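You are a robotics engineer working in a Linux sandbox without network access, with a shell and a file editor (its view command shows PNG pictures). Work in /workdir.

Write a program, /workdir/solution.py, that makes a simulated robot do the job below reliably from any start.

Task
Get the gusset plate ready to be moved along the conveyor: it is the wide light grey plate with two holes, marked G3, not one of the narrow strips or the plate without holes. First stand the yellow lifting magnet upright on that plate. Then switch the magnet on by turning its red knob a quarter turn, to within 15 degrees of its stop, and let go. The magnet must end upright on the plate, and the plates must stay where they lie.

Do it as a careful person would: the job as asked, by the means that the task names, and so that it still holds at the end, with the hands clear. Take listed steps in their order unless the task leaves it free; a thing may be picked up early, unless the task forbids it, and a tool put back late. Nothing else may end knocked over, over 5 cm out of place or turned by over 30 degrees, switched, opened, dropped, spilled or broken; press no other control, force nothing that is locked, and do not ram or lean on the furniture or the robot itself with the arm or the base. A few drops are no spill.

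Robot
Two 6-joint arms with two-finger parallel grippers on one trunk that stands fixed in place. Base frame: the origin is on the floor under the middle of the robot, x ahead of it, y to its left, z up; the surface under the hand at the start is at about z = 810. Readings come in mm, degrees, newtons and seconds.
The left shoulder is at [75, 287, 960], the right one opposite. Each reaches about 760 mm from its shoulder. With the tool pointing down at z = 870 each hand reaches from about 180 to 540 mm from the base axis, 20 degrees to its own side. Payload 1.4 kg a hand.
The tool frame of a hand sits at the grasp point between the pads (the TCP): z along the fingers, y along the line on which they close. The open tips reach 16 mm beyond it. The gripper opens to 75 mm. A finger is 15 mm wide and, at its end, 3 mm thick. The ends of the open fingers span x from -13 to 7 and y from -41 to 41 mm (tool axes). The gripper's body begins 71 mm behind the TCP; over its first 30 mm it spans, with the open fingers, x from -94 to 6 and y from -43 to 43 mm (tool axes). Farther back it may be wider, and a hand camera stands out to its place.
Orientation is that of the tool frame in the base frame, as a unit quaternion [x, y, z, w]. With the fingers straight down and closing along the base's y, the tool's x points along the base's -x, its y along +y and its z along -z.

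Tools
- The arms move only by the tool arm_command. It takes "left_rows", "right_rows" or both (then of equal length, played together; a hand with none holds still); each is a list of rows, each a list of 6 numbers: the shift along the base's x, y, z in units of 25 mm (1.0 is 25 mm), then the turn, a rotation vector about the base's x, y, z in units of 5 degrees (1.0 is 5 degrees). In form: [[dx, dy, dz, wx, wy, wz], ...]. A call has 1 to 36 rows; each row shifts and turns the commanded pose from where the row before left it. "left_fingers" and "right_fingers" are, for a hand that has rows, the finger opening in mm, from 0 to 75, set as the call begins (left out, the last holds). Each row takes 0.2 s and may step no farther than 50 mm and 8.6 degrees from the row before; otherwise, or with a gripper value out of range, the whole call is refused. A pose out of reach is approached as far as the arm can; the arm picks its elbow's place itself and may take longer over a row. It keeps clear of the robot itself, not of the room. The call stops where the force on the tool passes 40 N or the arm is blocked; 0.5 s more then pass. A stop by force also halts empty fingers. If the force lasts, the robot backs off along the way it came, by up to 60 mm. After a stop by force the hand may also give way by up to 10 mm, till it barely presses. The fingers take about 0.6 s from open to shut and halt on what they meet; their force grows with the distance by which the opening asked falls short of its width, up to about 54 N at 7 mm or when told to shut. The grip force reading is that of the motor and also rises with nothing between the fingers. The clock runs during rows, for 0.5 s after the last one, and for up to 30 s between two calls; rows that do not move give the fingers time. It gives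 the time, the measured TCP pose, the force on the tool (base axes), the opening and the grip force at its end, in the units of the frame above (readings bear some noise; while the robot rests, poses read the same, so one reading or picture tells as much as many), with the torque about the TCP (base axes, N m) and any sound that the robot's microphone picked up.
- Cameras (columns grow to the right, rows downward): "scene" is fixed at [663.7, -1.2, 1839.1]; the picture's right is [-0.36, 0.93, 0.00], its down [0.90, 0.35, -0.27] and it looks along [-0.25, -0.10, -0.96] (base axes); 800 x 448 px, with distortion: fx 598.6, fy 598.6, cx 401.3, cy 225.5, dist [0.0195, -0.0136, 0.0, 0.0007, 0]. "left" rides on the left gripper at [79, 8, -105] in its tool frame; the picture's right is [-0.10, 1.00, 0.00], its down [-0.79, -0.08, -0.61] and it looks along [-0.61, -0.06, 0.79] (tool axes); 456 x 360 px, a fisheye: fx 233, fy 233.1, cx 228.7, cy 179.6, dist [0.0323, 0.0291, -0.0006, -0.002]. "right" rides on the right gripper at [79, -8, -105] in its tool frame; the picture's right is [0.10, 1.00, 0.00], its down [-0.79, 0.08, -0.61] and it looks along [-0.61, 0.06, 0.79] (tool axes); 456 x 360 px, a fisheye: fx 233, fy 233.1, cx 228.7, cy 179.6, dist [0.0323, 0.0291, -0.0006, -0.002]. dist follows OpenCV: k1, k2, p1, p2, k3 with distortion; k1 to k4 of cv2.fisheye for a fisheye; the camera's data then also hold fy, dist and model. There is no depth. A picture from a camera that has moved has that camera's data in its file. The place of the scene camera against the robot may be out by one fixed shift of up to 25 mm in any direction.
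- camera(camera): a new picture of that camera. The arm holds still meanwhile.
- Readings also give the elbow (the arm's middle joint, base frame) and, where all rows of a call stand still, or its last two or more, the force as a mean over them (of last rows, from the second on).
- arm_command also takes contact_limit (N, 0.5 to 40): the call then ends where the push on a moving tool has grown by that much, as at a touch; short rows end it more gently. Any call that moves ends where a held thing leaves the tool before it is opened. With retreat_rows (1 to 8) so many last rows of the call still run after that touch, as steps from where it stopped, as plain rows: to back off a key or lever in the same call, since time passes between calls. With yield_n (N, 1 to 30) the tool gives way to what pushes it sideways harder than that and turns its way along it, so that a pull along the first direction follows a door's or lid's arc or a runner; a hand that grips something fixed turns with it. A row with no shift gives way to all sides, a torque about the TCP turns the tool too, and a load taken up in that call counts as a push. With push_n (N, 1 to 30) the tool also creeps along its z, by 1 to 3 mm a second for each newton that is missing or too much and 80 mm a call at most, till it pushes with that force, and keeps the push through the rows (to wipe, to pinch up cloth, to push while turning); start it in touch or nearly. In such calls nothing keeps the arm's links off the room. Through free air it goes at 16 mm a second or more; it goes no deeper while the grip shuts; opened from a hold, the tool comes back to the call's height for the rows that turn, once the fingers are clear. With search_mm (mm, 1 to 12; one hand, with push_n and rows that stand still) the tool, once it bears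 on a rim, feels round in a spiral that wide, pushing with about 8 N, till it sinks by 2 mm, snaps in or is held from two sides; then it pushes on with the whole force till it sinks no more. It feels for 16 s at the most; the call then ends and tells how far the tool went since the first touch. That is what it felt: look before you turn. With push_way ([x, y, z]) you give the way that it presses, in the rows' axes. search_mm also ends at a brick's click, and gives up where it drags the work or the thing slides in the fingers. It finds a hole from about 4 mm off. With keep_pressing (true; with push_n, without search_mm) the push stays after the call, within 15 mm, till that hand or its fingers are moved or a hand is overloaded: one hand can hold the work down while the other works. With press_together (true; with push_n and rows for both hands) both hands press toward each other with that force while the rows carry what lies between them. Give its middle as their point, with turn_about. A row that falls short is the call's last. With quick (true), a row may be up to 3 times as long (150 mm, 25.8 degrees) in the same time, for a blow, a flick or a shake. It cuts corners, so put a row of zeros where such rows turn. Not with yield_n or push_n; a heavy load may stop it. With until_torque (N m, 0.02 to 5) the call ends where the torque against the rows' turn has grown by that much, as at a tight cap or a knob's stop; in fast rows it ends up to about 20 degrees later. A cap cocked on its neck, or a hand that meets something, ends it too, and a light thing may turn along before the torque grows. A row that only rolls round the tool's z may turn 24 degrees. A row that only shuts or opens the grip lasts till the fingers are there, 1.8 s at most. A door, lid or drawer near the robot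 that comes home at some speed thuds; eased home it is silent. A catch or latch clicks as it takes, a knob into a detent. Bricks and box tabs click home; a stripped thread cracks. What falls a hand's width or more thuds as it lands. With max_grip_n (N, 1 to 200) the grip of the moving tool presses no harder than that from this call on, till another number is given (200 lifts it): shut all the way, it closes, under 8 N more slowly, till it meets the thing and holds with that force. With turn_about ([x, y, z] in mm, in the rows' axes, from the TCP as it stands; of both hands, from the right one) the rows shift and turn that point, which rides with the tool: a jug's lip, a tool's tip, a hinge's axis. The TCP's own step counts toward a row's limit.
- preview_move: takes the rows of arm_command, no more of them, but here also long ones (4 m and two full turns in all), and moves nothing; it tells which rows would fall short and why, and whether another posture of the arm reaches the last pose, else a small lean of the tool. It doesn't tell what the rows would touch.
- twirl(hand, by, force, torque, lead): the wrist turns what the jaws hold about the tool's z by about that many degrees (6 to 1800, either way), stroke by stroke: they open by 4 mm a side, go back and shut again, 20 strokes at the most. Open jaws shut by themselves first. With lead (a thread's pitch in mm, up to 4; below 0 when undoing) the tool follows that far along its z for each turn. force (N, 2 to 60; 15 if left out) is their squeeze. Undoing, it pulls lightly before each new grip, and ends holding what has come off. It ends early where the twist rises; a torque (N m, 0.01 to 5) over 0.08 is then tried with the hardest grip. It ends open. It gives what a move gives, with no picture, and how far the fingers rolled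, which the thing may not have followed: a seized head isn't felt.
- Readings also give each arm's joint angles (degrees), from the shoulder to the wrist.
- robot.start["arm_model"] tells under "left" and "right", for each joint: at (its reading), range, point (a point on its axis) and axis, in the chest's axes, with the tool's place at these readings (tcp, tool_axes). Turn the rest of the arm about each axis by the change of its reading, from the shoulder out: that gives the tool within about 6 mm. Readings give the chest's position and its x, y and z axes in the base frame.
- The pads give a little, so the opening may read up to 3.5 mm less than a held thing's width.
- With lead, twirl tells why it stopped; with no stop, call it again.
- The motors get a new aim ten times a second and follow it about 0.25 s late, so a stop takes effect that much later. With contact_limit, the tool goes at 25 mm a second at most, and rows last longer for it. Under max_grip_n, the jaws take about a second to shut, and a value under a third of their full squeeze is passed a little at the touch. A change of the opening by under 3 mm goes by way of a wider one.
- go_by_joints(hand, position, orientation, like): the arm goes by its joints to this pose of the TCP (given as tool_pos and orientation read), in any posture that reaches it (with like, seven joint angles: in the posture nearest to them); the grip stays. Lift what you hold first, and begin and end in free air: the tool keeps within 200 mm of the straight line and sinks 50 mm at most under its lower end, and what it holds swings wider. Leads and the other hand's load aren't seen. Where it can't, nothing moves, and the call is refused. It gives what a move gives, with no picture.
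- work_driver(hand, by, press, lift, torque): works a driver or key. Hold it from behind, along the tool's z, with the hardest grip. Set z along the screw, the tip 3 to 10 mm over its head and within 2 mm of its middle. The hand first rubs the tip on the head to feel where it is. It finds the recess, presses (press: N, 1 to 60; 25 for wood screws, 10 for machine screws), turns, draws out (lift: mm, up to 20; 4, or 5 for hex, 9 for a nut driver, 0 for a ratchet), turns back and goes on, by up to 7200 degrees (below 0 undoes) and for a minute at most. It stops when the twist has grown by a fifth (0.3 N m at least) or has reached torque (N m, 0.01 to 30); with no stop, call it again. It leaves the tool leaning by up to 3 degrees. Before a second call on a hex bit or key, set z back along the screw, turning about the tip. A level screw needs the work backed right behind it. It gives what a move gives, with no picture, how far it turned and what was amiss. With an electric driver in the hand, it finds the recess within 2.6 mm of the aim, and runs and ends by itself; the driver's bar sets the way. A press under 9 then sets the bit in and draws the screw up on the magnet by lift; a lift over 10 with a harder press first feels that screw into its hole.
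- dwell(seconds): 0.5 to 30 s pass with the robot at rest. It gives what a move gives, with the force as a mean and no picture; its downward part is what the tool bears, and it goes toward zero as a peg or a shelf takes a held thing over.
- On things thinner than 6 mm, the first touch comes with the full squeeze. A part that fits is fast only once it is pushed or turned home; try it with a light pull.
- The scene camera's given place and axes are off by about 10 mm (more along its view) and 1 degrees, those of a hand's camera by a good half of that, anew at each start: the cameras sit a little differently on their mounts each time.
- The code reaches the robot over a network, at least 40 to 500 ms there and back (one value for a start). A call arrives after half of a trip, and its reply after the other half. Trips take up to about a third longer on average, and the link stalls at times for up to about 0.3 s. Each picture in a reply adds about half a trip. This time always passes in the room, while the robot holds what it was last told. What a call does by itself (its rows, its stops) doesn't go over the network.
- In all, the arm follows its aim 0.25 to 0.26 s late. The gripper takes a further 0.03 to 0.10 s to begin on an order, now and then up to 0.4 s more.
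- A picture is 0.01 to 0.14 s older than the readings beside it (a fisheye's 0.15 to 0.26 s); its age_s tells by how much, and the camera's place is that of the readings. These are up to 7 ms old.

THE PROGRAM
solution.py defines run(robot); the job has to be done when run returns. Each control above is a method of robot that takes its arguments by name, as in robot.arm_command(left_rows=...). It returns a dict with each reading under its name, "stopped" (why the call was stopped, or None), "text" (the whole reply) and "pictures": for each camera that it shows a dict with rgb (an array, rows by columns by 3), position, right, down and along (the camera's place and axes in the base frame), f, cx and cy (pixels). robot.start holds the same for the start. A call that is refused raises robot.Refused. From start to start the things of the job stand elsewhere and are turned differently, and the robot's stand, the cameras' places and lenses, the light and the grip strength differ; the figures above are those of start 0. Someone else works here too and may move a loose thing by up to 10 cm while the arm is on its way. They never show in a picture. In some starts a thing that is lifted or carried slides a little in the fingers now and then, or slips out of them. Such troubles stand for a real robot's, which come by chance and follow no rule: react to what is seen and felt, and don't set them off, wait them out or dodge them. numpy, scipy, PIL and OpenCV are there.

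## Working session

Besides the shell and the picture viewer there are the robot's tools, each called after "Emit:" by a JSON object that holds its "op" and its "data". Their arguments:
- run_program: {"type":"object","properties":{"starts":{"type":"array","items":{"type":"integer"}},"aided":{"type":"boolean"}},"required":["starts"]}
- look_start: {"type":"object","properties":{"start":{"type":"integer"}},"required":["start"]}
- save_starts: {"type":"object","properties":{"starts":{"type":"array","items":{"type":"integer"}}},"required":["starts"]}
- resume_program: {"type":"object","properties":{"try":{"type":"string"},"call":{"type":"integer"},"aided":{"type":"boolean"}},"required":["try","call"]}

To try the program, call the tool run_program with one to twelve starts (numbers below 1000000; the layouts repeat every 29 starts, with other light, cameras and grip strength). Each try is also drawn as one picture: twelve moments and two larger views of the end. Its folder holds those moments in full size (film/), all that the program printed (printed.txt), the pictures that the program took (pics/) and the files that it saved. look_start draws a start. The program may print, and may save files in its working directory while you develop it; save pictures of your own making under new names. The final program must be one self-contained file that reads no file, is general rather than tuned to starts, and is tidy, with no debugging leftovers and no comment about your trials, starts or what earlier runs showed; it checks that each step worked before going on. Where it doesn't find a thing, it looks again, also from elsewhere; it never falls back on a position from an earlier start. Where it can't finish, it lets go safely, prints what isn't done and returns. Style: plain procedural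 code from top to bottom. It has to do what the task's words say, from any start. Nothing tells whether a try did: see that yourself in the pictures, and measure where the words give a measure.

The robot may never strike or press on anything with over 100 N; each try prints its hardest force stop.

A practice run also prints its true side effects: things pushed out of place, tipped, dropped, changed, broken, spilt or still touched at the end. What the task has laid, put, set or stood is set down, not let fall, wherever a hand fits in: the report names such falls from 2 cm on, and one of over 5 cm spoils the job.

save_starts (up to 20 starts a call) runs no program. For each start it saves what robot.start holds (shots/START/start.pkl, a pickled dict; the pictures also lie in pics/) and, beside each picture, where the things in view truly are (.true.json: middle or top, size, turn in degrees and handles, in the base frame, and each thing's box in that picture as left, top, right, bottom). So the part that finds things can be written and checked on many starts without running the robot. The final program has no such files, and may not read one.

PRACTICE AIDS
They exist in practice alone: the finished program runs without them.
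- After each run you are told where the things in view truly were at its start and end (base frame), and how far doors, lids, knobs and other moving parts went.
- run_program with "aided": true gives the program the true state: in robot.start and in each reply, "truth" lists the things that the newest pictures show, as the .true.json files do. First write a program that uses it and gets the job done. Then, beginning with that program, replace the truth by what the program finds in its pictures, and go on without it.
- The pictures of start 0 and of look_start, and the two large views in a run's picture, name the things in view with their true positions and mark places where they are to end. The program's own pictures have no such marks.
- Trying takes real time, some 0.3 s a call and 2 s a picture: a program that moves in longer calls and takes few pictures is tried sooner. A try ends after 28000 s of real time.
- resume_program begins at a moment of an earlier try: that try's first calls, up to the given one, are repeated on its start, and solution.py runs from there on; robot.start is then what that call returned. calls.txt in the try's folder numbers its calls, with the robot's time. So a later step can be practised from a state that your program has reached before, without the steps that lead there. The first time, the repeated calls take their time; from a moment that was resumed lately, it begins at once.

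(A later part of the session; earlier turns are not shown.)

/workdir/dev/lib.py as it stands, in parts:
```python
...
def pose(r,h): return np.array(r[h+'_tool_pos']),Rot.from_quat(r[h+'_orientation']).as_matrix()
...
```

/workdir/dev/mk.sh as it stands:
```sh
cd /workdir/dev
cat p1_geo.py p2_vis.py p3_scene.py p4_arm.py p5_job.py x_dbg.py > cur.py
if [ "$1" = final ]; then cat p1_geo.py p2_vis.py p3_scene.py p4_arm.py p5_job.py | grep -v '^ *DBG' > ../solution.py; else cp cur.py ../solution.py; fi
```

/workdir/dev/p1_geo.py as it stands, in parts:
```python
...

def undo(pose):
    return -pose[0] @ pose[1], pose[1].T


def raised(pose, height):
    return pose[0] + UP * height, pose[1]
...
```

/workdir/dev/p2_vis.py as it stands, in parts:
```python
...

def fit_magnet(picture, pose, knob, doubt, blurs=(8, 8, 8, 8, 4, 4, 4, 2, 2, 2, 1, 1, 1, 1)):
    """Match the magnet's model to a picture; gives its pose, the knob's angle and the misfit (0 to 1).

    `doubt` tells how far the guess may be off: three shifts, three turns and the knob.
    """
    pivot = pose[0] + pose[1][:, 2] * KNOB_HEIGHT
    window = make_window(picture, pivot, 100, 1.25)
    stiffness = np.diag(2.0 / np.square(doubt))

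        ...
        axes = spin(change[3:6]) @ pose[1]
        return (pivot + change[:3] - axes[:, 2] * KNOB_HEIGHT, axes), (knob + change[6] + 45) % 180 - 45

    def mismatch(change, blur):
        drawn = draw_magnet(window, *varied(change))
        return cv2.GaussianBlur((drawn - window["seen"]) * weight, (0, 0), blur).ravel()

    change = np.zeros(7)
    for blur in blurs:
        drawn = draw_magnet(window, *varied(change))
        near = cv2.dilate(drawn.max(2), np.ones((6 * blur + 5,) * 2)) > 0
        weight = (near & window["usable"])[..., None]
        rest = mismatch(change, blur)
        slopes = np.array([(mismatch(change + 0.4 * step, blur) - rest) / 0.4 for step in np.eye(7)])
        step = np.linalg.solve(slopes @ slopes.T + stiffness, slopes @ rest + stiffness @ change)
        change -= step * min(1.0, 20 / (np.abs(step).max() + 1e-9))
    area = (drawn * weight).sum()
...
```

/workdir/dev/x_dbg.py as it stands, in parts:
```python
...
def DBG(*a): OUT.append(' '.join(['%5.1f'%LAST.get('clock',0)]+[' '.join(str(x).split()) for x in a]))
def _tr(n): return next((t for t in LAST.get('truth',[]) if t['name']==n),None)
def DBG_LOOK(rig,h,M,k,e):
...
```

```bash
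cd /workdir/dev; python - <<'E'
def sub(f,a,b):
    s=open(f).read(); assert s.count(a)==1,(f,a,s.count(a)); open(f,'w').write(s.replace(a,b))
u='''def undo(pose):
    return -pose[0] @ pose[1], pose[1].T


'''
sub('p1_geo.py',u,'')
sub('x_dbg.py','def _tr(n)',u+'def _tr(n)')
sub('p2_vis.py',', blurs=(8, 8, 8, 8, 4, 4, 4, 2, 2, 2, 1, 1, 1, 1)):','):')
sub('p2_vis.py','for blur in blurs:','for blur in (8, 8, 8, 8, 4, 4, 4, 2, 2, 2, 1, 1, 1, 1):')
E
sh mk.sh final; cd ..; python -c "import solution"; tail -c 300 solution.py | cat -A | tail -4; sed -n '/^# Looking/,/^# Planning/p' solution.py
```

```text
            with contextlib.suppress(robot.Refused):$
                set_fingers(rig, hand, OPEN)$
                park(rig, hand)$
    print("Done: the magnet stands on plate G3 and is switched on." if undone is None else f"Not done: {undone}.")$
# Looking

VIEWPOINTS = (("right", [400, -270, 1090], 10), ("left", [340, 180, 1060], -15),
              ("right", [350, -150, 1060], 25), ("left", [430, 60, 1090], -35))


def take_picture(rig, camera):
    """A new picture, with a hand camera's place corrected and the magnet's colours marked."""
    picture = dict(rig["robot"].camera(camera=camera)["pictures"][camera], fingers=[])
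    if camera in HANDS:
        position, axes = tool_pose(rig, camera)
        picture["position"] = picture["position"] + axes @ rig[camera]["mount"]
        finger = np.vstack([FINGER_EDGE, FINGER_ROOT]) - [0, (OPEN - opening(rig, camera)) / 2, 0]
        picture["fingers"] = [position + finger @ axes.T, position + (finger * MIRROR) @ axes.T]
    picture["paints"] = paints(picture)
    return picture


def calibrate(rig, hand, first):
    """Settle where a hand's camera sits, from two pictures with different things behind the fingers."""
    second = find_mount(take_picture(rig, hand), tool_pose(rig, hand))
    if length(first[0] - second[0]) < 3:
        rig[hand]["mount"] = (first[0] + second[0]) / 2
    else:
        rig[hand]["mount"] = max(first, second, key=lambda found: found[1])[0]


def look_at_magnet(rig, hand, pose, knob, roughly=False):
    """The magnet's pose and knob angle as a hand sees them, or None if it isn't about where expected."""
    picture = take_picture(rig, hand)
    fits = []
    if not roughly:
        fits.append(fit_magnet(picture, pose, knob, [10, 10, 10, 2, 2, 3, 20]))
    if roughly or fits[0][2] > 0.04:
        guess = shift_onto_magnet(picture, pose, knob)
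        fits += [fit_magnet(picture, guess, angle, [30, 30, 30, 4, 4, 20, 30]) for angle in (5, 45, 85)]
    pose, knob, misfit = min(fits, key=lambda fit: fit[2])
    return (pose, knob) if misfit < 0.13 else None


def survey(rig):
    """With the hands out of the way, find the magnet, the plate and bare places on the table.

    Where a hand has just sighted the magnet a little elsewhere, all places are shifted to agree with it.
    """
    for hand in HANDS:
        park(rig, hand)
    picture = take_picture(rig, "scene")
    magnet, plate = find_magnet(picture), find_plate(picture)
    for hand, position, toward in VIEWPOINTS:
        if magnet is not None and plate is not None:
            break
        if travel(rig, hand, (np.array(position, float), pointing(toward, 72))):
            close_up, overview = take_picture(rig, hand), take_picture(rig, "scene")
            magnet = magnet or find_magnet(overview) or find_magnet(close_up)
            plate = plate or find_plate(overview) or find_plate(close_up)
        park(rig, hand)
    if magnet is None or plate is None:
        return magnet, plate, []
    sighted = rig.pop("sighted", None)
    if sighted is not None and length((sighted - magnet[0])[:2]) < 70:
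        rig["survey_shift"] = (sighted - magnet[0]) * [1, 1, 0]
    shift = rig["survey_shift"]
    spots = [spot + shift for spot in find_bare_spots(picture, magnet, plate)]
    return (magnet[0] + shift, magnet[1]), (plate[0] + shift, plate[1]), spots


# Planning. A grasp is a tool pose in the magnet's frame.
```

Emit:
{"op": "run_program", "data": {"starts": [1001,1002,1003,1004,1005,1006,1007,1008,1009,1010,1011,1012]}}

```text
start 1001: the program ran to its end; ended at 167 s after 106 calls; force stops 0; side effects: none; picture: runs/015_start1001/film.png
truly, at the start (base frame, mm): lifting magnet middle [367.0, 129.0, 883.0], turned 129.0 degrees; two-hole gusset plate middle [580.0, -159.0, 823.0], turned -91.0 degrees; magnet knob middle [412.0, 165.0, 853.0], turned to 0.0 degrees (shut 0.0, open 90.0); narrow bright flat bar middle [574.0, 286.0, 823.0], turned 126.0 degrees
truly, at the end (base frame, mm): lifting magnet middle [590.0, -158.0, 889.0], turned -45.0 degrees; two-hole gusset plate middle [580.0, -159.0, 823.0], turned -91.0 degrees; magnet knob middle [549.0, -199.0, 859.0], turned to 90.0 degrees (shut 0.0, open 90.0); narrow bright flat bar middle [574.0, 286.0, 823.0], turned 126.0 degrees
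truly, parts that move: magnet knob turns from 0 (shut) to 90 (open) degrees: 0 at the start, 0 to 90 on the way, 90 at the end
The magnet slipped out of the fingers; looking for it again.
Done: the magnet stands on plate G3 and is switched on.

start 1002: the program ran to its end; ended at 157 s after 88 calls; force stops 0; side effects: none; picture: runs/015_start1002/film.png
truly, at the start (base frame, mm): lifting magnet middle [489.0, 183.0, 883.0], turned -133.0 degrees; two-hole gusset plate middle [680.0, -207.0, 823.0], turned -95.0 degrees; magnet knob middle [447.0, 222.0, 853.0], turned to -0.0 degrees (shut 0.0, open 90.0); narrow bright flat bar middle [674.0, 286.0, 823.0], turned 126.0 degrees
truly, at the end (base frame, mm): lifting magnet middle [684.0, -207.0, 889.0], turned -90.0 degrees; two-hole gusset plate middle [680.0, -207.0, 823.0], turned -95.0 degrees; magnet knob middle [625.0, -207.0, 859.0], turned to 90.0 degrees (shut 0.0, open 90.0)
truly, parts that move: magnet knob turns from 0 (shut) to 90 (open) degrees: -0 at the start, -0 to 90 on the way, 90 at the end
The magnet slipped out of the fingers; looking for it again.
The magnet slipped out of the fingers; looking for it again.
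Done: the magnet stands on plate G3 and is switched on.

start 1003: the program ran to its end; ended at 148 s after 93 calls; force stops 0; side effects: none; picture: runs/015_start1003/film.png
truly, at the start (base frame, mm): lifting magnet middle [484.0, -58.0, 883.0], turned 165.0 degrees; two-hole gusset plate middle [719.0, -230.0, 823.0], turned -77.0 degrees; magnet knob middle [499.0, -1.0, 853.0], turned to -0.0 degrees (shut 0.0, open 90.0)
truly, at the end (base frame, mm): lifting magnet middle [725.0, -231.0, 889.0], turned -90.0 degrees; two-hole gusset plate middle [719.0, -230.0, 823.0], turned -77.0 degrees; magnet knob middle [667.0, -231.0, 859.0], turned to 90.0 degrees (shut 0.0, open 90.0)
truly, parts that move: magnet knob turns from 0 (shut) to 90 (open) degrees: -0 at the start, -0 to 90 on the way, 90 at the end
Done: the magnet stands on plate G3 and is switched on.

start 1004: the program ran to its end; ended at 163 s after 86 calls; force stops 0; side effects: none; picture: runs/015_start1004/film.png
truly, at the start (base frame, mm): lifting magnet middle [431.0, 149.0, 883.0], turned -164.0 degrees; two-hole gusset plate middle [541.0, -285.0, 823.0], turned 144.0 degrees; magnet knob middle [415.0, 206.0, 853.0], turned to -0.0 degrees (shut 0.0, open 90.0); narrow bright flat bar middle [574.0, 286.0, 823.0], turned 126.0 degrees
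truly, at the end (base frame, mm): lifting magnet middle [547.0, -292.0, 889.0], turned -88.0 degrees; two-hole gusset plate middle [541.0, -285.0, 823.0], turned 144.0 degrees; magnet knob middle [488.0, -294.0, 859.0], turned to 90.0 degrees (shut 0.0, open 90.0); narrow bright flat bar middle [574.0, 286.0, 823.0], turned 126.0 degrees
truly, parts that move: magnet knob turns from 0 (shut) to 90 (open) degrees: -0 at the start, -0 to 90 on the way, 90 at the end
Done: the magnet stands on plate G3 and is switched on.

start 1005: the program ran to its end; ended at 157 s after 83 calls; force stops 0; side effects: none; picture: runs/015_start1005/film.png
truly, at the start (base frame, mm): lifting magnet middle [480.0, 65.0, 883.0], turned 161.0 degrees; two-hole gusset plate middle [559.0, -180.0, 823.0], turned -171.0 degrees; magnet knob middle [499.0, 120.0, 853.0], turned to -0.0 degrees (shut 0.0, open 90.0); narrow bright flat bar middle [624.0, 336.0, 823.0], turned 126.0 degrees
truly, at the end (base frame, mm): lifting magnet middle [551.0, -182.0, 889.0], turned -87.0 degrees; two-hole gusset plate middle [559.0, -180.0, 823.0], turned -171.0 degrees; magnet knob middle [493.0, -185.0, 859.0], turned to 90.0 degrees (shut 0.0, open 90.0); narrow bright flat bar middle [624.0, 336.0, 823.0], turned 126.0 degrees
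truly, parts that move: magnet knob turns from 0 (shut) to 90 (open) degrees: -0 at the start, -0 to 90 on the way, 90 at the end
Done: the magnet stands on plate G3 and is switched on.

start 1006: the program ran to its end; ended at 141 s after 69 calls; force stops 0; side effects: none; picture: runs/015_start1006/film.png
truly, at the start (base frame, mm): lifting magnet middle [543.0, 176.0, 883.0], turned 143.0 degrees; two-hole gusset plate middle [713.0, -161.0, 823.0], turned -91.0 degrees; magnet knob middle [578.0, 222.0, 853.0], turned to -0.0 degrees (shut 0.0, open 90.0)
truly, at the end (base frame, mm): lifting magnet middle [713.0, -161.0, 889.0], turned -74.0 degrees; two-hole gusset plate middle [713.0, -161.0, 823.0], turned -91.0 degrees; magnet knob middle [657.0, -177.0, 859.0], turned to 90.0 degrees (shut 0.0, open 90.0)
truly, parts that move: magnet knob turns from 0 (shut) to 90 (open) degrees: -0 at the start, -0 to 90 on the way, 90 at the end
Done: the magnet stands on plate G3 and is switched on.

start 1007: the program ran to its end; ended at 137 s after 75 calls; force stops 0; side effects: none; picture: runs/015_start1007/film.png
truly, at the start (base frame, mm): lifting magnet middle [516.0, 178.0, 883.0], turned 121.0 degrees; two-hole gusset plate middle [587.0, -217.0, 823.0], turned 79.0 degrees; magnet knob middle [566.0, 208.0, 853.0], turned to 0.0 degrees (shut 0.0, open 90.0); narrow bright flat bar middle [624.0, 336.0, 823.0], turned 126.0 degrees
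truly, at the end (base frame, mm): lifting magnet middle [589.0, -223.0, 889.0], turned -92.0 degrees; two-hole gusset plate middle [587.0, -217.0, 823.0], turned 79.0 degrees; magnet knob middle [531.0, -221.0, 859.0], turned to 90.0 degrees (shut 0.0, open 90.0); narrow bright flat bar middle [624.0, 336.0, 823.0], turned 126.0 degrees
truly, parts that move: magnet knob turns from 0 (shut) to 90 (open) degrees: 0 at the start, 0 to 90 on the way, 90 at the end
Done: the magnet stands on plate G3 and is switched on.

start 1008: the program ran to its end; ended at 129 s after 74 calls; force stops 0; side effects: none; picture: runs/015_start1008/film.png
truly, at the start (base frame, mm): lifting magnet middle [466.0, 75.0, 883.0], turned 174.0 degrees; two-hole gusset plate middle [505.0, -244.0, 823.0], turned -120.0 degrees; magnet knob middle [472.0, 134.0, 853.0], turned to -0.0 degrees (shut 0.0, open 90.0); narrow bright flat bar middle [574.0, 286.0, 823.0], turned 126.0 degrees
truly, at the end (base frame, mm): lifting magnet middle [502.0, -248.0, 889.0], turned -88.0 degrees; two-hole gusset plate middle [505.0, -244.0, 823.0], turned -120.0 degrees; magnet knob middle [444.0, -250.0, 859.0], turned to 90.0 degrees (shut 0.0, open 90.0); narrow bright flat bar middle [574.0, 286.0, 823.0], turned 126.0 degrees
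truly, parts that move: magnet knob turns from 0 (shut) to 90 (open) degrees: -0 at the start, -0 to 90 on the way, 90 at the end
Done: the magnet stands on plate G3 and is switched on.

start 1009: the program ran to its end; ended at 130 s after 77 calls; force stops 0; side effects: none; picture: runs/015_start1009/film.png
truly, at the start (base frame, mm): lifting magnet middle [515.0, 95.0, 883.0], turned 179.0 degrees; two-hole gusset plate middle [575.0, -249.0, 823.0], turned -120.0 degrees; magnet knob middle [516.0, 154.0, 853.0], turned to -0.0 degrees (shut 0.0, open 90.0); narrow bright flat bar middle [624.0, 286.0, 823.0], turned 126.0 degrees
truly, at the end (base frame, mm): lifting magnet middle [579.0, -258.0, 889.0], turned -119.0 degrees; two-hole gusset plate middle [575.0, -249.0, 823.0], turned -120.0 degrees; magnet knob middle [528.0, -229.0, 859.0], turned to 90.0 degrees (shut 0.0, open 90.0); narrow bright flat bar middle [624.0, 286.0, 823.0], turned 126.0 degrees
truly, parts that move: magnet knob turns from 0 (shut) to 90 (open) degrees: -0 at the start, -0 to 90 on the way, 90 at the end
Done: the magnet stands on plate G3 and is switched on.

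start 1010: the program ran to its end; ended at 153 s after 87 calls; force stops 0; side effects: none; picture: runs/015_start1010/film.png
truly, at the start (base frame, mm): lifting magnet middle [469.0, 112.0, 883.0], turned 175.0 degrees; two-hole gusset plate middle [655.0, -236.0, 823.0], turned -86.0 degrees; magnet knob middle [474.0, 171.0, 853.0], turned to -0.0 degrees (shut 0.0, open 90.0); narrow bright flat bar middle [624.0, 336.0, 823.0], turned 126.0 degrees
truly, at the end (base frame, mm): lifting magnet middle [668.0, -244.0, 889.0], turned -106.0 degrees; two-hole gusset plate middle [655.0, -236.0, 823.0], turned -86.0 degrees; magnet knob middle [612.0, -228.0, 859.0], turned to 90.0 degrees (shut 0.0, open 90.0); narrow bright flat bar middle [624.0, 336.0, 823.0], turned 126.0 degrees
truly, parts that move: magnet knob turns from 0 (shut) to 90 (open) degrees: -0 at the start, -0 to 90 on the way, 90 at the end
Done: the magnet stands on plate G3 and is switched on.

start 1011: the program ran to its end; ended at 124 s after 79 calls; force stops 0; side effects: none; picture: runs/015_start1011/film.png
truly, at the start (base frame, mm): lifting magnet middle [499.0, 188.0, 883.0], turned 120.0 degrees; two-hole gusset plate middle [532.0, -257.0, 823.0], turned -139.0 degrees; magnet knob middle [550.0, 216.0, 853.0], turned to -0.0 degrees (shut 0.0, open 90.0)
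truly, at the end (base frame, mm): lifting magnet middle [553.0, -261.0, 889.0], turned -91.0 degrees; two-hole gusset plate middle [532.0, -257.0, 823.0], turned -139.0 degrees; magnet knob middle [495.0, -260.0, 859.0], turned to 90.0 degrees (shut 0.0, open 90.0); narrow bright flat bar middle [624.0, 336.0, 823.0], turned 126.0 degrees
truly, parts that move: magnet knob turns from 0 (shut) to 90 (open) degrees: -0 at the start, -0 to 90 on the way, 90 at the end
Done: the magnet stands on plate G3 and is switched on.

start 1012: the program ran to its end; ended at 127 s after 79 calls; force stops 0; side effects: none; picture: runs/015_start1012/film.png
truly, at the start (base frame, mm): lifting magnet middle [444.0, 167.0, 883.0], turned -131.0 degrees; two-hole gusset plate middle [590.0, -161.0, 823.0], turned 37.0 degrees; magnet knob middle [400.0, 205.0, 853.0], turned to 0.0 degrees (shut 0.0, open 90.0); narrow bright flat bar middle [624.0, 386.0, 823.0], turned 126.0 degrees
truly, at the end (base frame, mm): lifting magnet middle [593.0, -179.0, 889.0], turned -88.0 degrees; two-hole gusset plate middle [590.0, -161.0, 823.0], turned 37.0 degrees; magnet knob middle [535.0, -181.0, 859.0], turned to 90.0 degrees (shut 0.0, open 90.0); narrow bright flat bar middle [624.0, 386.0, 823.0], turned 126.0 degrees
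truly, parts that move: magnet knob turns from 0 (shut) to 90 (open) degrees: 0 at the start, 0 to 90 on the way, 90 at the end
Done: the magnet stands on plate G3 and is switched on.
```

View /workdir/runs/015_start1002/film.png

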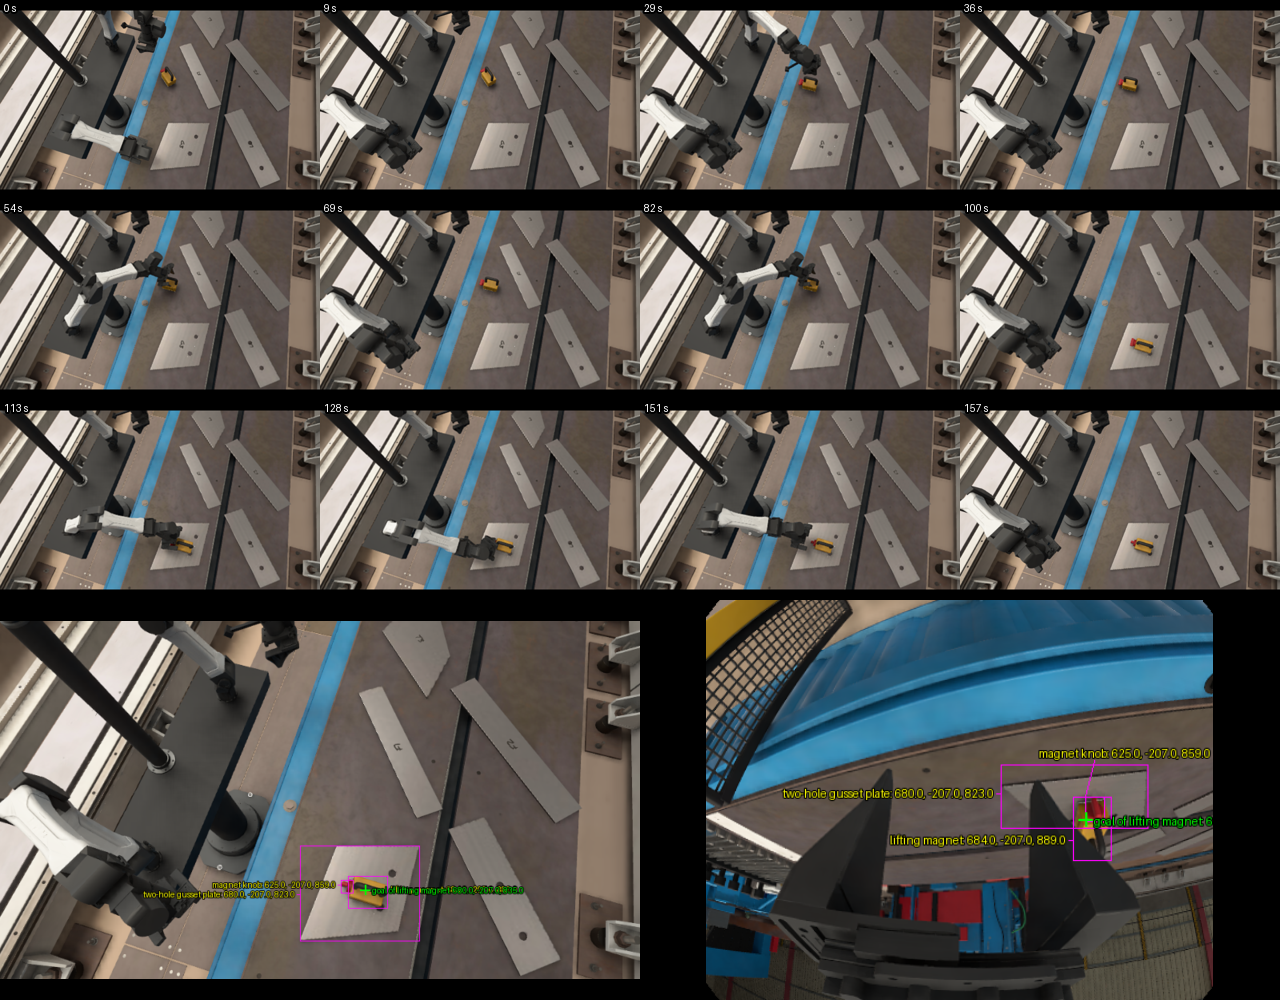

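Emit:
{"op": "run_program", "data": {"starts": [1013,1014,1015,1016,1017,1018,1019,1020,1021,1022,1023,1024]}}

```text
start 1013: the program ran to its end; ended at 188 s after 98 calls; force stops 0; side effects: none; picture: runs/016_start1013/film.png
truly, at the start (base frame, mm): lifting magnet middle [421.0, 150.0, 883.0], turned -179.0 degrees; two-hole gusset plate middle [535.0, -229.0, 823.0], turned -157.0 degrees; magnet knob middle [420.0, 209.0, 853.0], turned to -0.0 degrees (shut 0.0, open 90.0); narrow bright flat bar middle [624.0, 336.0, 823.0], turned 126.0 degrees
truly, at the end (base frame, mm): lifting magnet middle [538.0, -246.0, 889.0], turned -92.0 degrees; two-hole gusset plate middle [535.0, -229.0, 823.0], turned -157.0 degrees; magnet knob middle [479.0, -244.0, 859.0], turned to 90.0 degrees (shut 0.0, open 90.0); narrow bright flat bar middle [624.0, 336.0, 823.0], turned 126.0 degrees
truly, parts that move: magnet knob turns from 0 (shut) to 90 (open) degrees: -0 at the start, -0 to 90 on the way, 90 at the end
The magnet slipped out of the fingers; looking for it again.
Done: the magnet stands on plate G3 and is switched on.

start 1014: the program ran to its end; ended at 136 s after 74 calls; force stops 0; side effects: none; picture: runs/016_start1014/film.png
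truly, at the start (base frame, mm): lifting magnet middle [433.0, 102.0, 883.0], turned -166.0 degrees; two-hole gusset plate middle [549.0, -225.0, 823.0], turned 50.0 degrees; magnet knob middle [419.0, 159.0, 853.0], turned to -0.0 degrees (shut 0.0, open 90.0)
truly, at the end (base frame, mm): lifting magnet middle [557.0, -220.0, 889.0], turned -55.0 degrees; two-hole gusset plate middle [549.0, -225.0, 823.0], turned 50.0 degrees; magnet knob middle [509.0, -253.0, 859.0], turned to 90.0 degrees (shut 0.0, open 90.0); narrow bright flat bar middle [624.0, 386.0, 823.0], turned 126.0 degrees
truly, parts that move: magnet knob turns from 0 (shut) to 90 (open) degrees: -0 at the start, -0 to 90 on the way, 90 at the end
Done: the magnet stands on plate G3 and is switched on.

start 1015: the program ran to its end; ended at 124 s after 72 calls; force stops 0; side effects: none; picture: runs/016_start1015/film.png
truly, at the start (base frame, mm): lifting magnet middle [420.0, 21.0, 883.0], turned -159.0 degrees; two-hole gusset plate middle [559.0, -341.0, 823.0], turned 179.0 degrees; magnet knob middle [399.0, 76.0, 853.0], turned to -0.0 degrees (shut 0.0, open 90.0); narrow bright flat bar middle [574.0, 286.0, 823.0], turned 126.0 degrees
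truly, at the end (base frame, mm): lifting magnet middle [569.0, -333.0, 889.0], turned -118.0 degrees; two-hole gusset plate middle [559.0, -341.0, 823.0], turned 179.0 degrees; magnet knob middle [517.0, -306.0, 859.0], turned to 90.0 degrees (shut 0.0, open 90.0); narrow bright flat bar middle [574.0, 286.0, 823.0], turned 126.0 degrees
truly, parts that move: magnet knob turns from 0 (shut) to 90 (open) degrees: -0 at the start, -0 to 90 on the way, 90 at the end
Done: the magnet stands on plate G3 and is switched on.

start 1016: the program ran to its end; ended at 106 s after 57 calls; force stops 0; side effects: none; picture: runs/016_start1016/film.png
truly, at the start (base frame, mm): lifting magnet middle [505.0, 146.0, 883.0], turned -116.0 degrees; two-hole gusset plate middle [577.0, -140.0, 823.0], turned -96.0 degrees; magnet knob middle [452.0, 171.0, 853.0], turned to 0.0 degrees (shut 0.0, open 90.0)
truly, at the end (base frame, mm): lifting magnet middle [572.0, -152.0, 889.0], turned -107.0 degrees; two-hole gusset plate middle [577.0, -140.0, 823.0], turned -96.0 degrees; magnet knob middle [516.0, -135.0, 859.0], turned to 90.0 degrees (shut 0.0, open 90.0)
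truly, parts that move: magnet knob turns from 0 (shut) to 90 (open) degrees: 0 at the start, 0 to 90 on the way, 90 at the end
Done: the magnet stands on plate G3 and is switched on.

start 1017: the program ran to its end; ended at 137 s after 74 calls; force stops 0; side effects: none; picture: runs/016_start1017/film.png
truly, at the start (base frame, mm): lifting magnet middle [530.0, 35.0, 883.0], turned 119.0 degrees; two-hole gusset plate middle [618.0, -283.0, 823.0], turned 151.0 degrees; magnet knob middle [581.0, 64.0, 853.0], turned to -0.0 degrees (shut 0.0, open 90.0)
truly, at the end (base frame, mm): lifting magnet middle [614.0, -277.0, 889.0], turned -61.0 degrees; two-hole gusset plate middle [618.0, -283.0, 823.0], turned 151.0 degrees; magnet knob middle [563.0, -306.0, 859.0], turned to 90.0 degrees (shut 0.0, open 90.0)
truly, parts that move: magnet knob turns from 0 (shut) to 90 (open) degrees: -0 at the start, -0 to 90 on the way, 90 at the end
Done: the magnet stands on plate G3 and is switched on.

start 1018: the program ran to its end; ended at 148 s after 81 calls; force stops 0; side effects: none; picture: runs/016_start1018/film.png
truly, at the start (base frame, mm): lifting magnet middle [549.0, 111.0, 883.0], turned 179.0 degrees; two-hole gusset plate middle [600.0, -193.0, 823.0], turned 93.0 degrees; magnet knob middle [550.0, 170.0, 853.0], turned to -0.0 degrees (shut 0.0, open 90.0)
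truly, at the end (base frame, mm): lifting magnet middle [601.0, -191.0, 889.0], turned -80.0 degrees; two-hole gusset plate middle [600.0, -193.0, 823.0], turned 93.0 degrees; magnet knob middle [543.0, -201.0, 859.0], turned to 89.9 degrees (shut 0.0, open 90.0)
truly, parts that move: magnet knob turns from 0 (shut) to 90 (open) degrees: -0 at the start, -0 to 89.9 on the way, 89.9 at the end
Done: the magnet stands on plate G3 and is switched on.

start 1019: the program ran to its end; ended at 126 s after 80 calls; force stops 0; side effects: none; picture: runs/016_start1019/film.png
truly, at the start (base frame, mm): lifting magnet middle [419.0, 94.0, 883.0], turned -112.0 degrees; two-hole gusset plate middle [509.0, -248.0, 823.0], turned 3.0 degrees; magnet knob middle [364.0, 116.0, 853.0], turned to 0.0 degrees (shut 0.0, open 90.0); narrow bright flat bar middle [624.0, 286.0, 823.0], turned 126.0 degrees
truly, at the end (base frame, mm): lifting magnet middle [505.0, -224.0, 889.0], turned -132.0 degrees; two-hole gusset plate middle [509.0, -248.0, 823.0], turned 3.0 degrees; magnet knob middle [462.0, -185.0, 859.0], turned to 89.8 degrees (shut 0.0, open 90.0); narrow bright flat bar middle [624.0, 286.0, 823.0], turned 126.0 degrees
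truly, parts that move: magnet knob turns from 0 (shut) to 90 (open) degrees: 0 at the start, 0 to 89.8 on the way, 89.8 at the end
Done: the magnet stands on plate G3 and is switched on.

start 1020: the program ran to its end; ended at 109 s after 68 calls; force stops 0; side effects: none; picture: runs/016_start1020/film.png
truly, at the start (base frame, mm): lifting magnet middle [533.0, 120.0, 883.0], turned -156.0 degrees; two-hole gusset plate middle [566.0, -136.0, 823.0], turned 2.0 degrees; magnet knob middle [510.0, 174.0, 853.0], turned to 0.0 degrees (shut 0.0, open 90.0); narrow bright flat bar middle [674.0, 336.0, 823.0], turned 126.0 degrees
truly, at the end (base frame, mm): lifting magnet middle [561.0, -151.0, 889.0], turned -133.0 degrees; two-hole gusset plate middle [566.0, -136.0, 823.0], turned 2.0 degrees; magnet knob middle [519.0, -111.0, 859.0], turned to 90.0 degrees (shut 0.0, open 90.0)
truly, parts that move: magnet knob turns from 0 (shut) to 90 (open) degrees: 0 at the start, 0 to 90 on the way, 90 at the end
Done: the magnet stands on plate G3 and is switched on.

start 1021: the program ran to its end; ended at 150 s after 86 calls; force stops 0; side effects: none; picture: runs/016_start1021/film.png
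truly, at the start (base frame, mm): lifting magnet middle [425.0, 121.0, 883.0], turned 166.0 degrees; two-hole gusset plate middle [586.0, -192.0, 823.0], turned -108.0 degrees; magnet knob middle [439.0, 178.0, 853.0], turned to -0.0 degrees (shut 0.0, open 90.0); narrow bright flat bar middle [624.0, 336.0, 823.0], turned 126.0 degrees
truly, at the end (base frame, mm): lifting magnet middle [580.0, -209.0, 889.0], turned -103.0 degrees; two-hole gusset plate middle [586.0, -192.0, 823.0], turned -108.0 degrees; magnet knob middle [523.0, -195.0, 859.0], turned to 90.0 degrees (shut 0.0, open 90.0); narrow bright flat bar middle [624.0, 336.0, 823.0], turned 126.0 degrees
truly, parts that move: magnet knob turns from 0 (shut) to 90 (open) degrees: -0 at the start, -0 to 90 on the way, 90 at the end
Done: the magnet stands on plate G3 and is switched on.

start 1022: the program ran to its end; ended at 145 s after 72 calls; force stops 0; side effects: none; picture: runs/016_start1022/film.png
truly, at the start (base frame, mm): lifting magnet middle [360.0, 42.0, 883.0], turned -139.0 degrees; two-hole gusset plate middle [526.0, -269.0, 823.0], turned 111.0 degrees; magnet knob middle [322.0, 86.0, 853.0], turned to 0.0 degrees (shut 0.0, open 90.0); narrow bright flat bar middle [574.0, 286.0, 823.0], turned 126.0 degrees
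truly, at the end (base frame, mm): lifting magnet middle [535.0, -270.0, 889.0], turned -87.0 degrees; two-hole gusset plate middle [526.0, -269.0, 823.0], turned 111.0 degrees; magnet knob middle [476.0, -273.0, 859.0], turned to 90.0 degrees (shut 0.0, open 90.0); narrow bright flat bar middle [574.0, 286.0, 823.0], turned 126.0 degrees
truly, parts that move: magnet knob turns from 0 (shut) to 90 (open) degrees: 0 at the start, 0 to 90 on the way, 90 at the end
Done: the magnet stands on plate G3 and is switched on.

start 1023: the program ran to its end; ended at 160 s after 85 calls; force stops 0; side effects: none; picture: runs/016_start1023/film.png
truly, at the start (base frame, mm): lifting magnet middle [432.0, 124.0, 883.0], turned -132.0 degrees; two-hole gusset plate middle [630.0, -157.0, 823.0], turned -90.0 degrees; magnet knob middle [389.0, 163.0, 853.0], turned to -0.0 degrees (shut 0.0, open 90.0); narrow bright flat bar middle [624.0, 336.0, 823.0], turned 126.0 degrees
truly, at the end (base frame, mm): lifting magnet middle [628.0, -151.0, 889.0], turned -59.0 degrees; two-hole gusset plate middle [630.0, -157.0, 823.0], turned -90.0 degrees; magnet knob middle [578.0, -181.0, 859.0], turned to 90.0 degrees (shut 0.0, open 90.0); narrow bright flat bar middle [624.0, 336.0, 823.0], turned 126.0 degrees
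truly, parts that move: magnet knob turns from 0 (shut) to 90 (open) degrees: -0 at the start, -0 to 90 on the way, 90 at the end
Done: the magnet stands on plate G3 and is switched on.

start 1024: the program ran to its end; ended at 138 s after 84 calls; force stops 0; side effects: none; picture: runs/016_start1024/film.png
truly, at the start (base frame, mm): lifting magnet middle [465.0, 177.0, 883.0], turned -147.0 degrees; two-hole gusset plate middle [564.0, -273.0, 823.0], turned -67.0 degrees; magnet knob middle [433.0, 225.0, 853.0], turned to 0.0 degrees (shut 0.0, open 90.0); narrow bright flat bar middle [624.0, 336.0, 823.0], turned 126.0 degrees
truly, at the end (base frame, mm): lifting magnet middle [553.0, -269.0, 889.0], turned -76.0 degrees; two-hole gusset plate middle [564.0, -273.0, 823.0], turned -67.0 degrees; magnet knob middle [497.0, -283.0, 859.0], turned to 90.0 degrees (shut 0.0, open 90.0); narrow bright flat bar middle [624.0, 336.0, 823.0], turned 126.0 degrees
truly, parts that move: magnet knob turns from 0 (shut) to 90 (open) degrees: 0 at the start, 0 to 90 on the way, 90 at the end
Done: the magnet stands on plate G3 and is switched on.
```

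Emit:
{"op": "run_program", "data": {"starts": [1025,1026,1027,1028,1029]}}

```text
start 1025: the program ran to its end; ended at 174 s after 99 calls; force stops 0; side effects: none; picture: runs/017_start1025/film.png
truly, at the start (base frame, mm): lifting magnet middle [480.0, 39.0, 883.0], turned 180.0 degrees; two-hole gusset plate middle [630.0, -246.0, 823.0], turned -69.0 degrees; magnet knob middle [480.0, 98.0, 853.0], turned to -0.0 degrees (shut 0.0, open 90.0)
truly, at the end (base frame, mm): lifting magnet middle [630.0, -250.0, 889.0], turned -107.0 degrees; two-hole gusset plate middle [630.0, -246.0, 823.0], turned -69.0 degrees; magnet knob middle [574.0, -234.0, 859.0], turned to 89.9 degrees (shut 0.0, open 90.0)
truly, parts that move: magnet knob turns from 0 (shut) to 90 (open) degrees: -0 at the start, -0 to 89.9 on the way, 89.9 at the end
The magnet slipped out of the fingers; looking for it again.
Done: the magnet stands on plate G3 and is switched on.

start 1026: the program ran to its end; ended at 122 s after 76 calls; force stops 0; side effects: none; picture: runs/017_start1026/film.png
truly, at the start (base frame, mm): lifting magnet middle [545.0, 134.0, 883.0], turned -130.0 degrees; two-hole gusset plate middle [556.0, -223.0, 823.0], turned 128.0 degrees; magnet knob middle [501.0, 171.0, 853.0], turned to -0.0 degrees (shut 0.0, open 90.0); narrow bright flat bar middle [624.0, 336.0, 823.0], turned 126.0 degrees
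truly, at the end (base frame, mm): lifting magnet middle [554.0, -225.0, 889.0], turned -74.0 degrees; two-hole gusset plate middle [556.0, -223.0, 823.0], turned 128.0 degrees; magnet knob middle [498.0, -242.0, 859.0], turned to 90.0 degrees (shut 0.0, open 90.0); narrow bright flat bar middle [624.0, 336.0, 823.0], turned 126.0 degrees
truly, parts that move: magnet knob turns from 0 (shut) to 90 (open) degrees: -0 at the start, -0 to 90 on the way, 90 at the end
Done: the magnet stands on plate G3 and is switched on.

start 1027: the program ran to its end; ended at 207 s after 127 calls; force stops 0; side effects: none; picture: runs/017_start1027/film.png
truly, at the start (base frame, mm): lifting magnet middle [543.0, 219.0, 883.0], turned 133.0 degrees; two-hole gusset plate middle [651.0, -179.0, 823.0], turned 115.0 degrees; magnet knob middle [585.0, 258.0, 853.0], turned to -0.0 degrees (shut 0.0, open 90.0)
truly, at the end (base frame, mm): lifting magnet middle [642.0, -176.0, 889.0], turned -75.0 degrees; two-hole gusset plate middle [651.0, -179.0, 823.0], turned 115.0 degrees; magnet knob middle [585.0, -191.0, 859.0], turned to 90.0 degrees (shut 0.0, open 90.0)
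truly, parts that move: magnet knob turns from 0 (shut) to 90 (open) degrees: -0 at the start, -0 to 90 on the way, 90 at the end
The magnet slipped out of the fingers; looking for it again.
The magnet slipped out of the fingers; looking for it again.
The magnet slipped out of the fingers; looking for it again.
Done: the magnet stands on plate G3 and is switched on.

start 1028: the program ran to its end; ended at 151 s after 80 calls; force stops 0; side effects: none; picture: runs/017_start1028/film.png
truly, at the start (base frame, mm): lifting magnet middle [473.0, 207.0, 883.0], turned -158.0 degrees; two-hole gusset plate middle [598.0, -233.0, 823.0], turned 128.0 degrees; magnet knob middle [451.0, 261.0, 853.0], turned to -0.0 degrees (shut 0.0, open 90.0); narrow bright flat bar middle [674.0, 336.0, 823.0], turned 126.0 degrees
truly, at the end (base frame, mm): lifting magnet middle [598.0, -235.0, 889.0], turned -91.0 degrees; two-hole gusset plate middle [598.0, -233.0, 823.0], turned 128.0 degrees; magnet knob middle [539.0, -234.0, 859.0], turned to 90.0 degrees (shut 0.0, open 90.0)
truly, parts that move: magnet knob turns from 0 (shut) to 90 (open) degrees: -0 at the start, -0 to 90 on the way, 90 at the end
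Done: the magnet stands on plate G3 and is switched on.

start 1029: the program ran to its end; ended at 160 s after 79 calls; force stops 0; side effects: none; picture: runs/017_start1029/film.png
truly, at the start (base frame, mm): lifting magnet middle [432.0, 187.0, 883.0], turned -138.0 degrees; two-hole gusset plate middle [521.0, -204.0, 823.0], turned -86.0 degrees; magnet knob middle [393.0, 230.0, 853.0], turned to -0.0 degrees (shut 0.0, open 90.0); narrow bright flat bar middle [624.0, 336.0, 823.0], turned 126.0 degrees
truly, at the end (base frame, mm): lifting magnet middle [522.0, -198.0, 889.0], turned -75.0 degrees; two-hole gusset plate middle [521.0, -204.0, 823.0], turned -86.0 degrees; magnet knob middle [466.0, -213.0, 859.0], turned to 90.0 degrees (shut 0.0, open 90.0); narrow bright flat bar middle [624.0, 336.0, 823.0], turned 126.0 degrees
truly, parts that move: magnet knob turns from 0 (shut) to 90 (open) degrees: -0 at the start, -0 to 90 on the way, 90 at the end
Done: the magnet stands on plate G3 and is switched on.
```

```bash
cd /workdir; cmp solution.py runs/016_start1024/solution.py && echo same; grep -c slipped runs/01[567]_*/printed.txt | grep -v ':0'
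```

```text
same
runs/015_start1001/printed.txt:1
runs/015_start1002/printed.txt:2
runs/016_start1013/printed.txt:1
runs/017_start1025/printed.txt:1
runs/017_start1027/printed.txt:3
```

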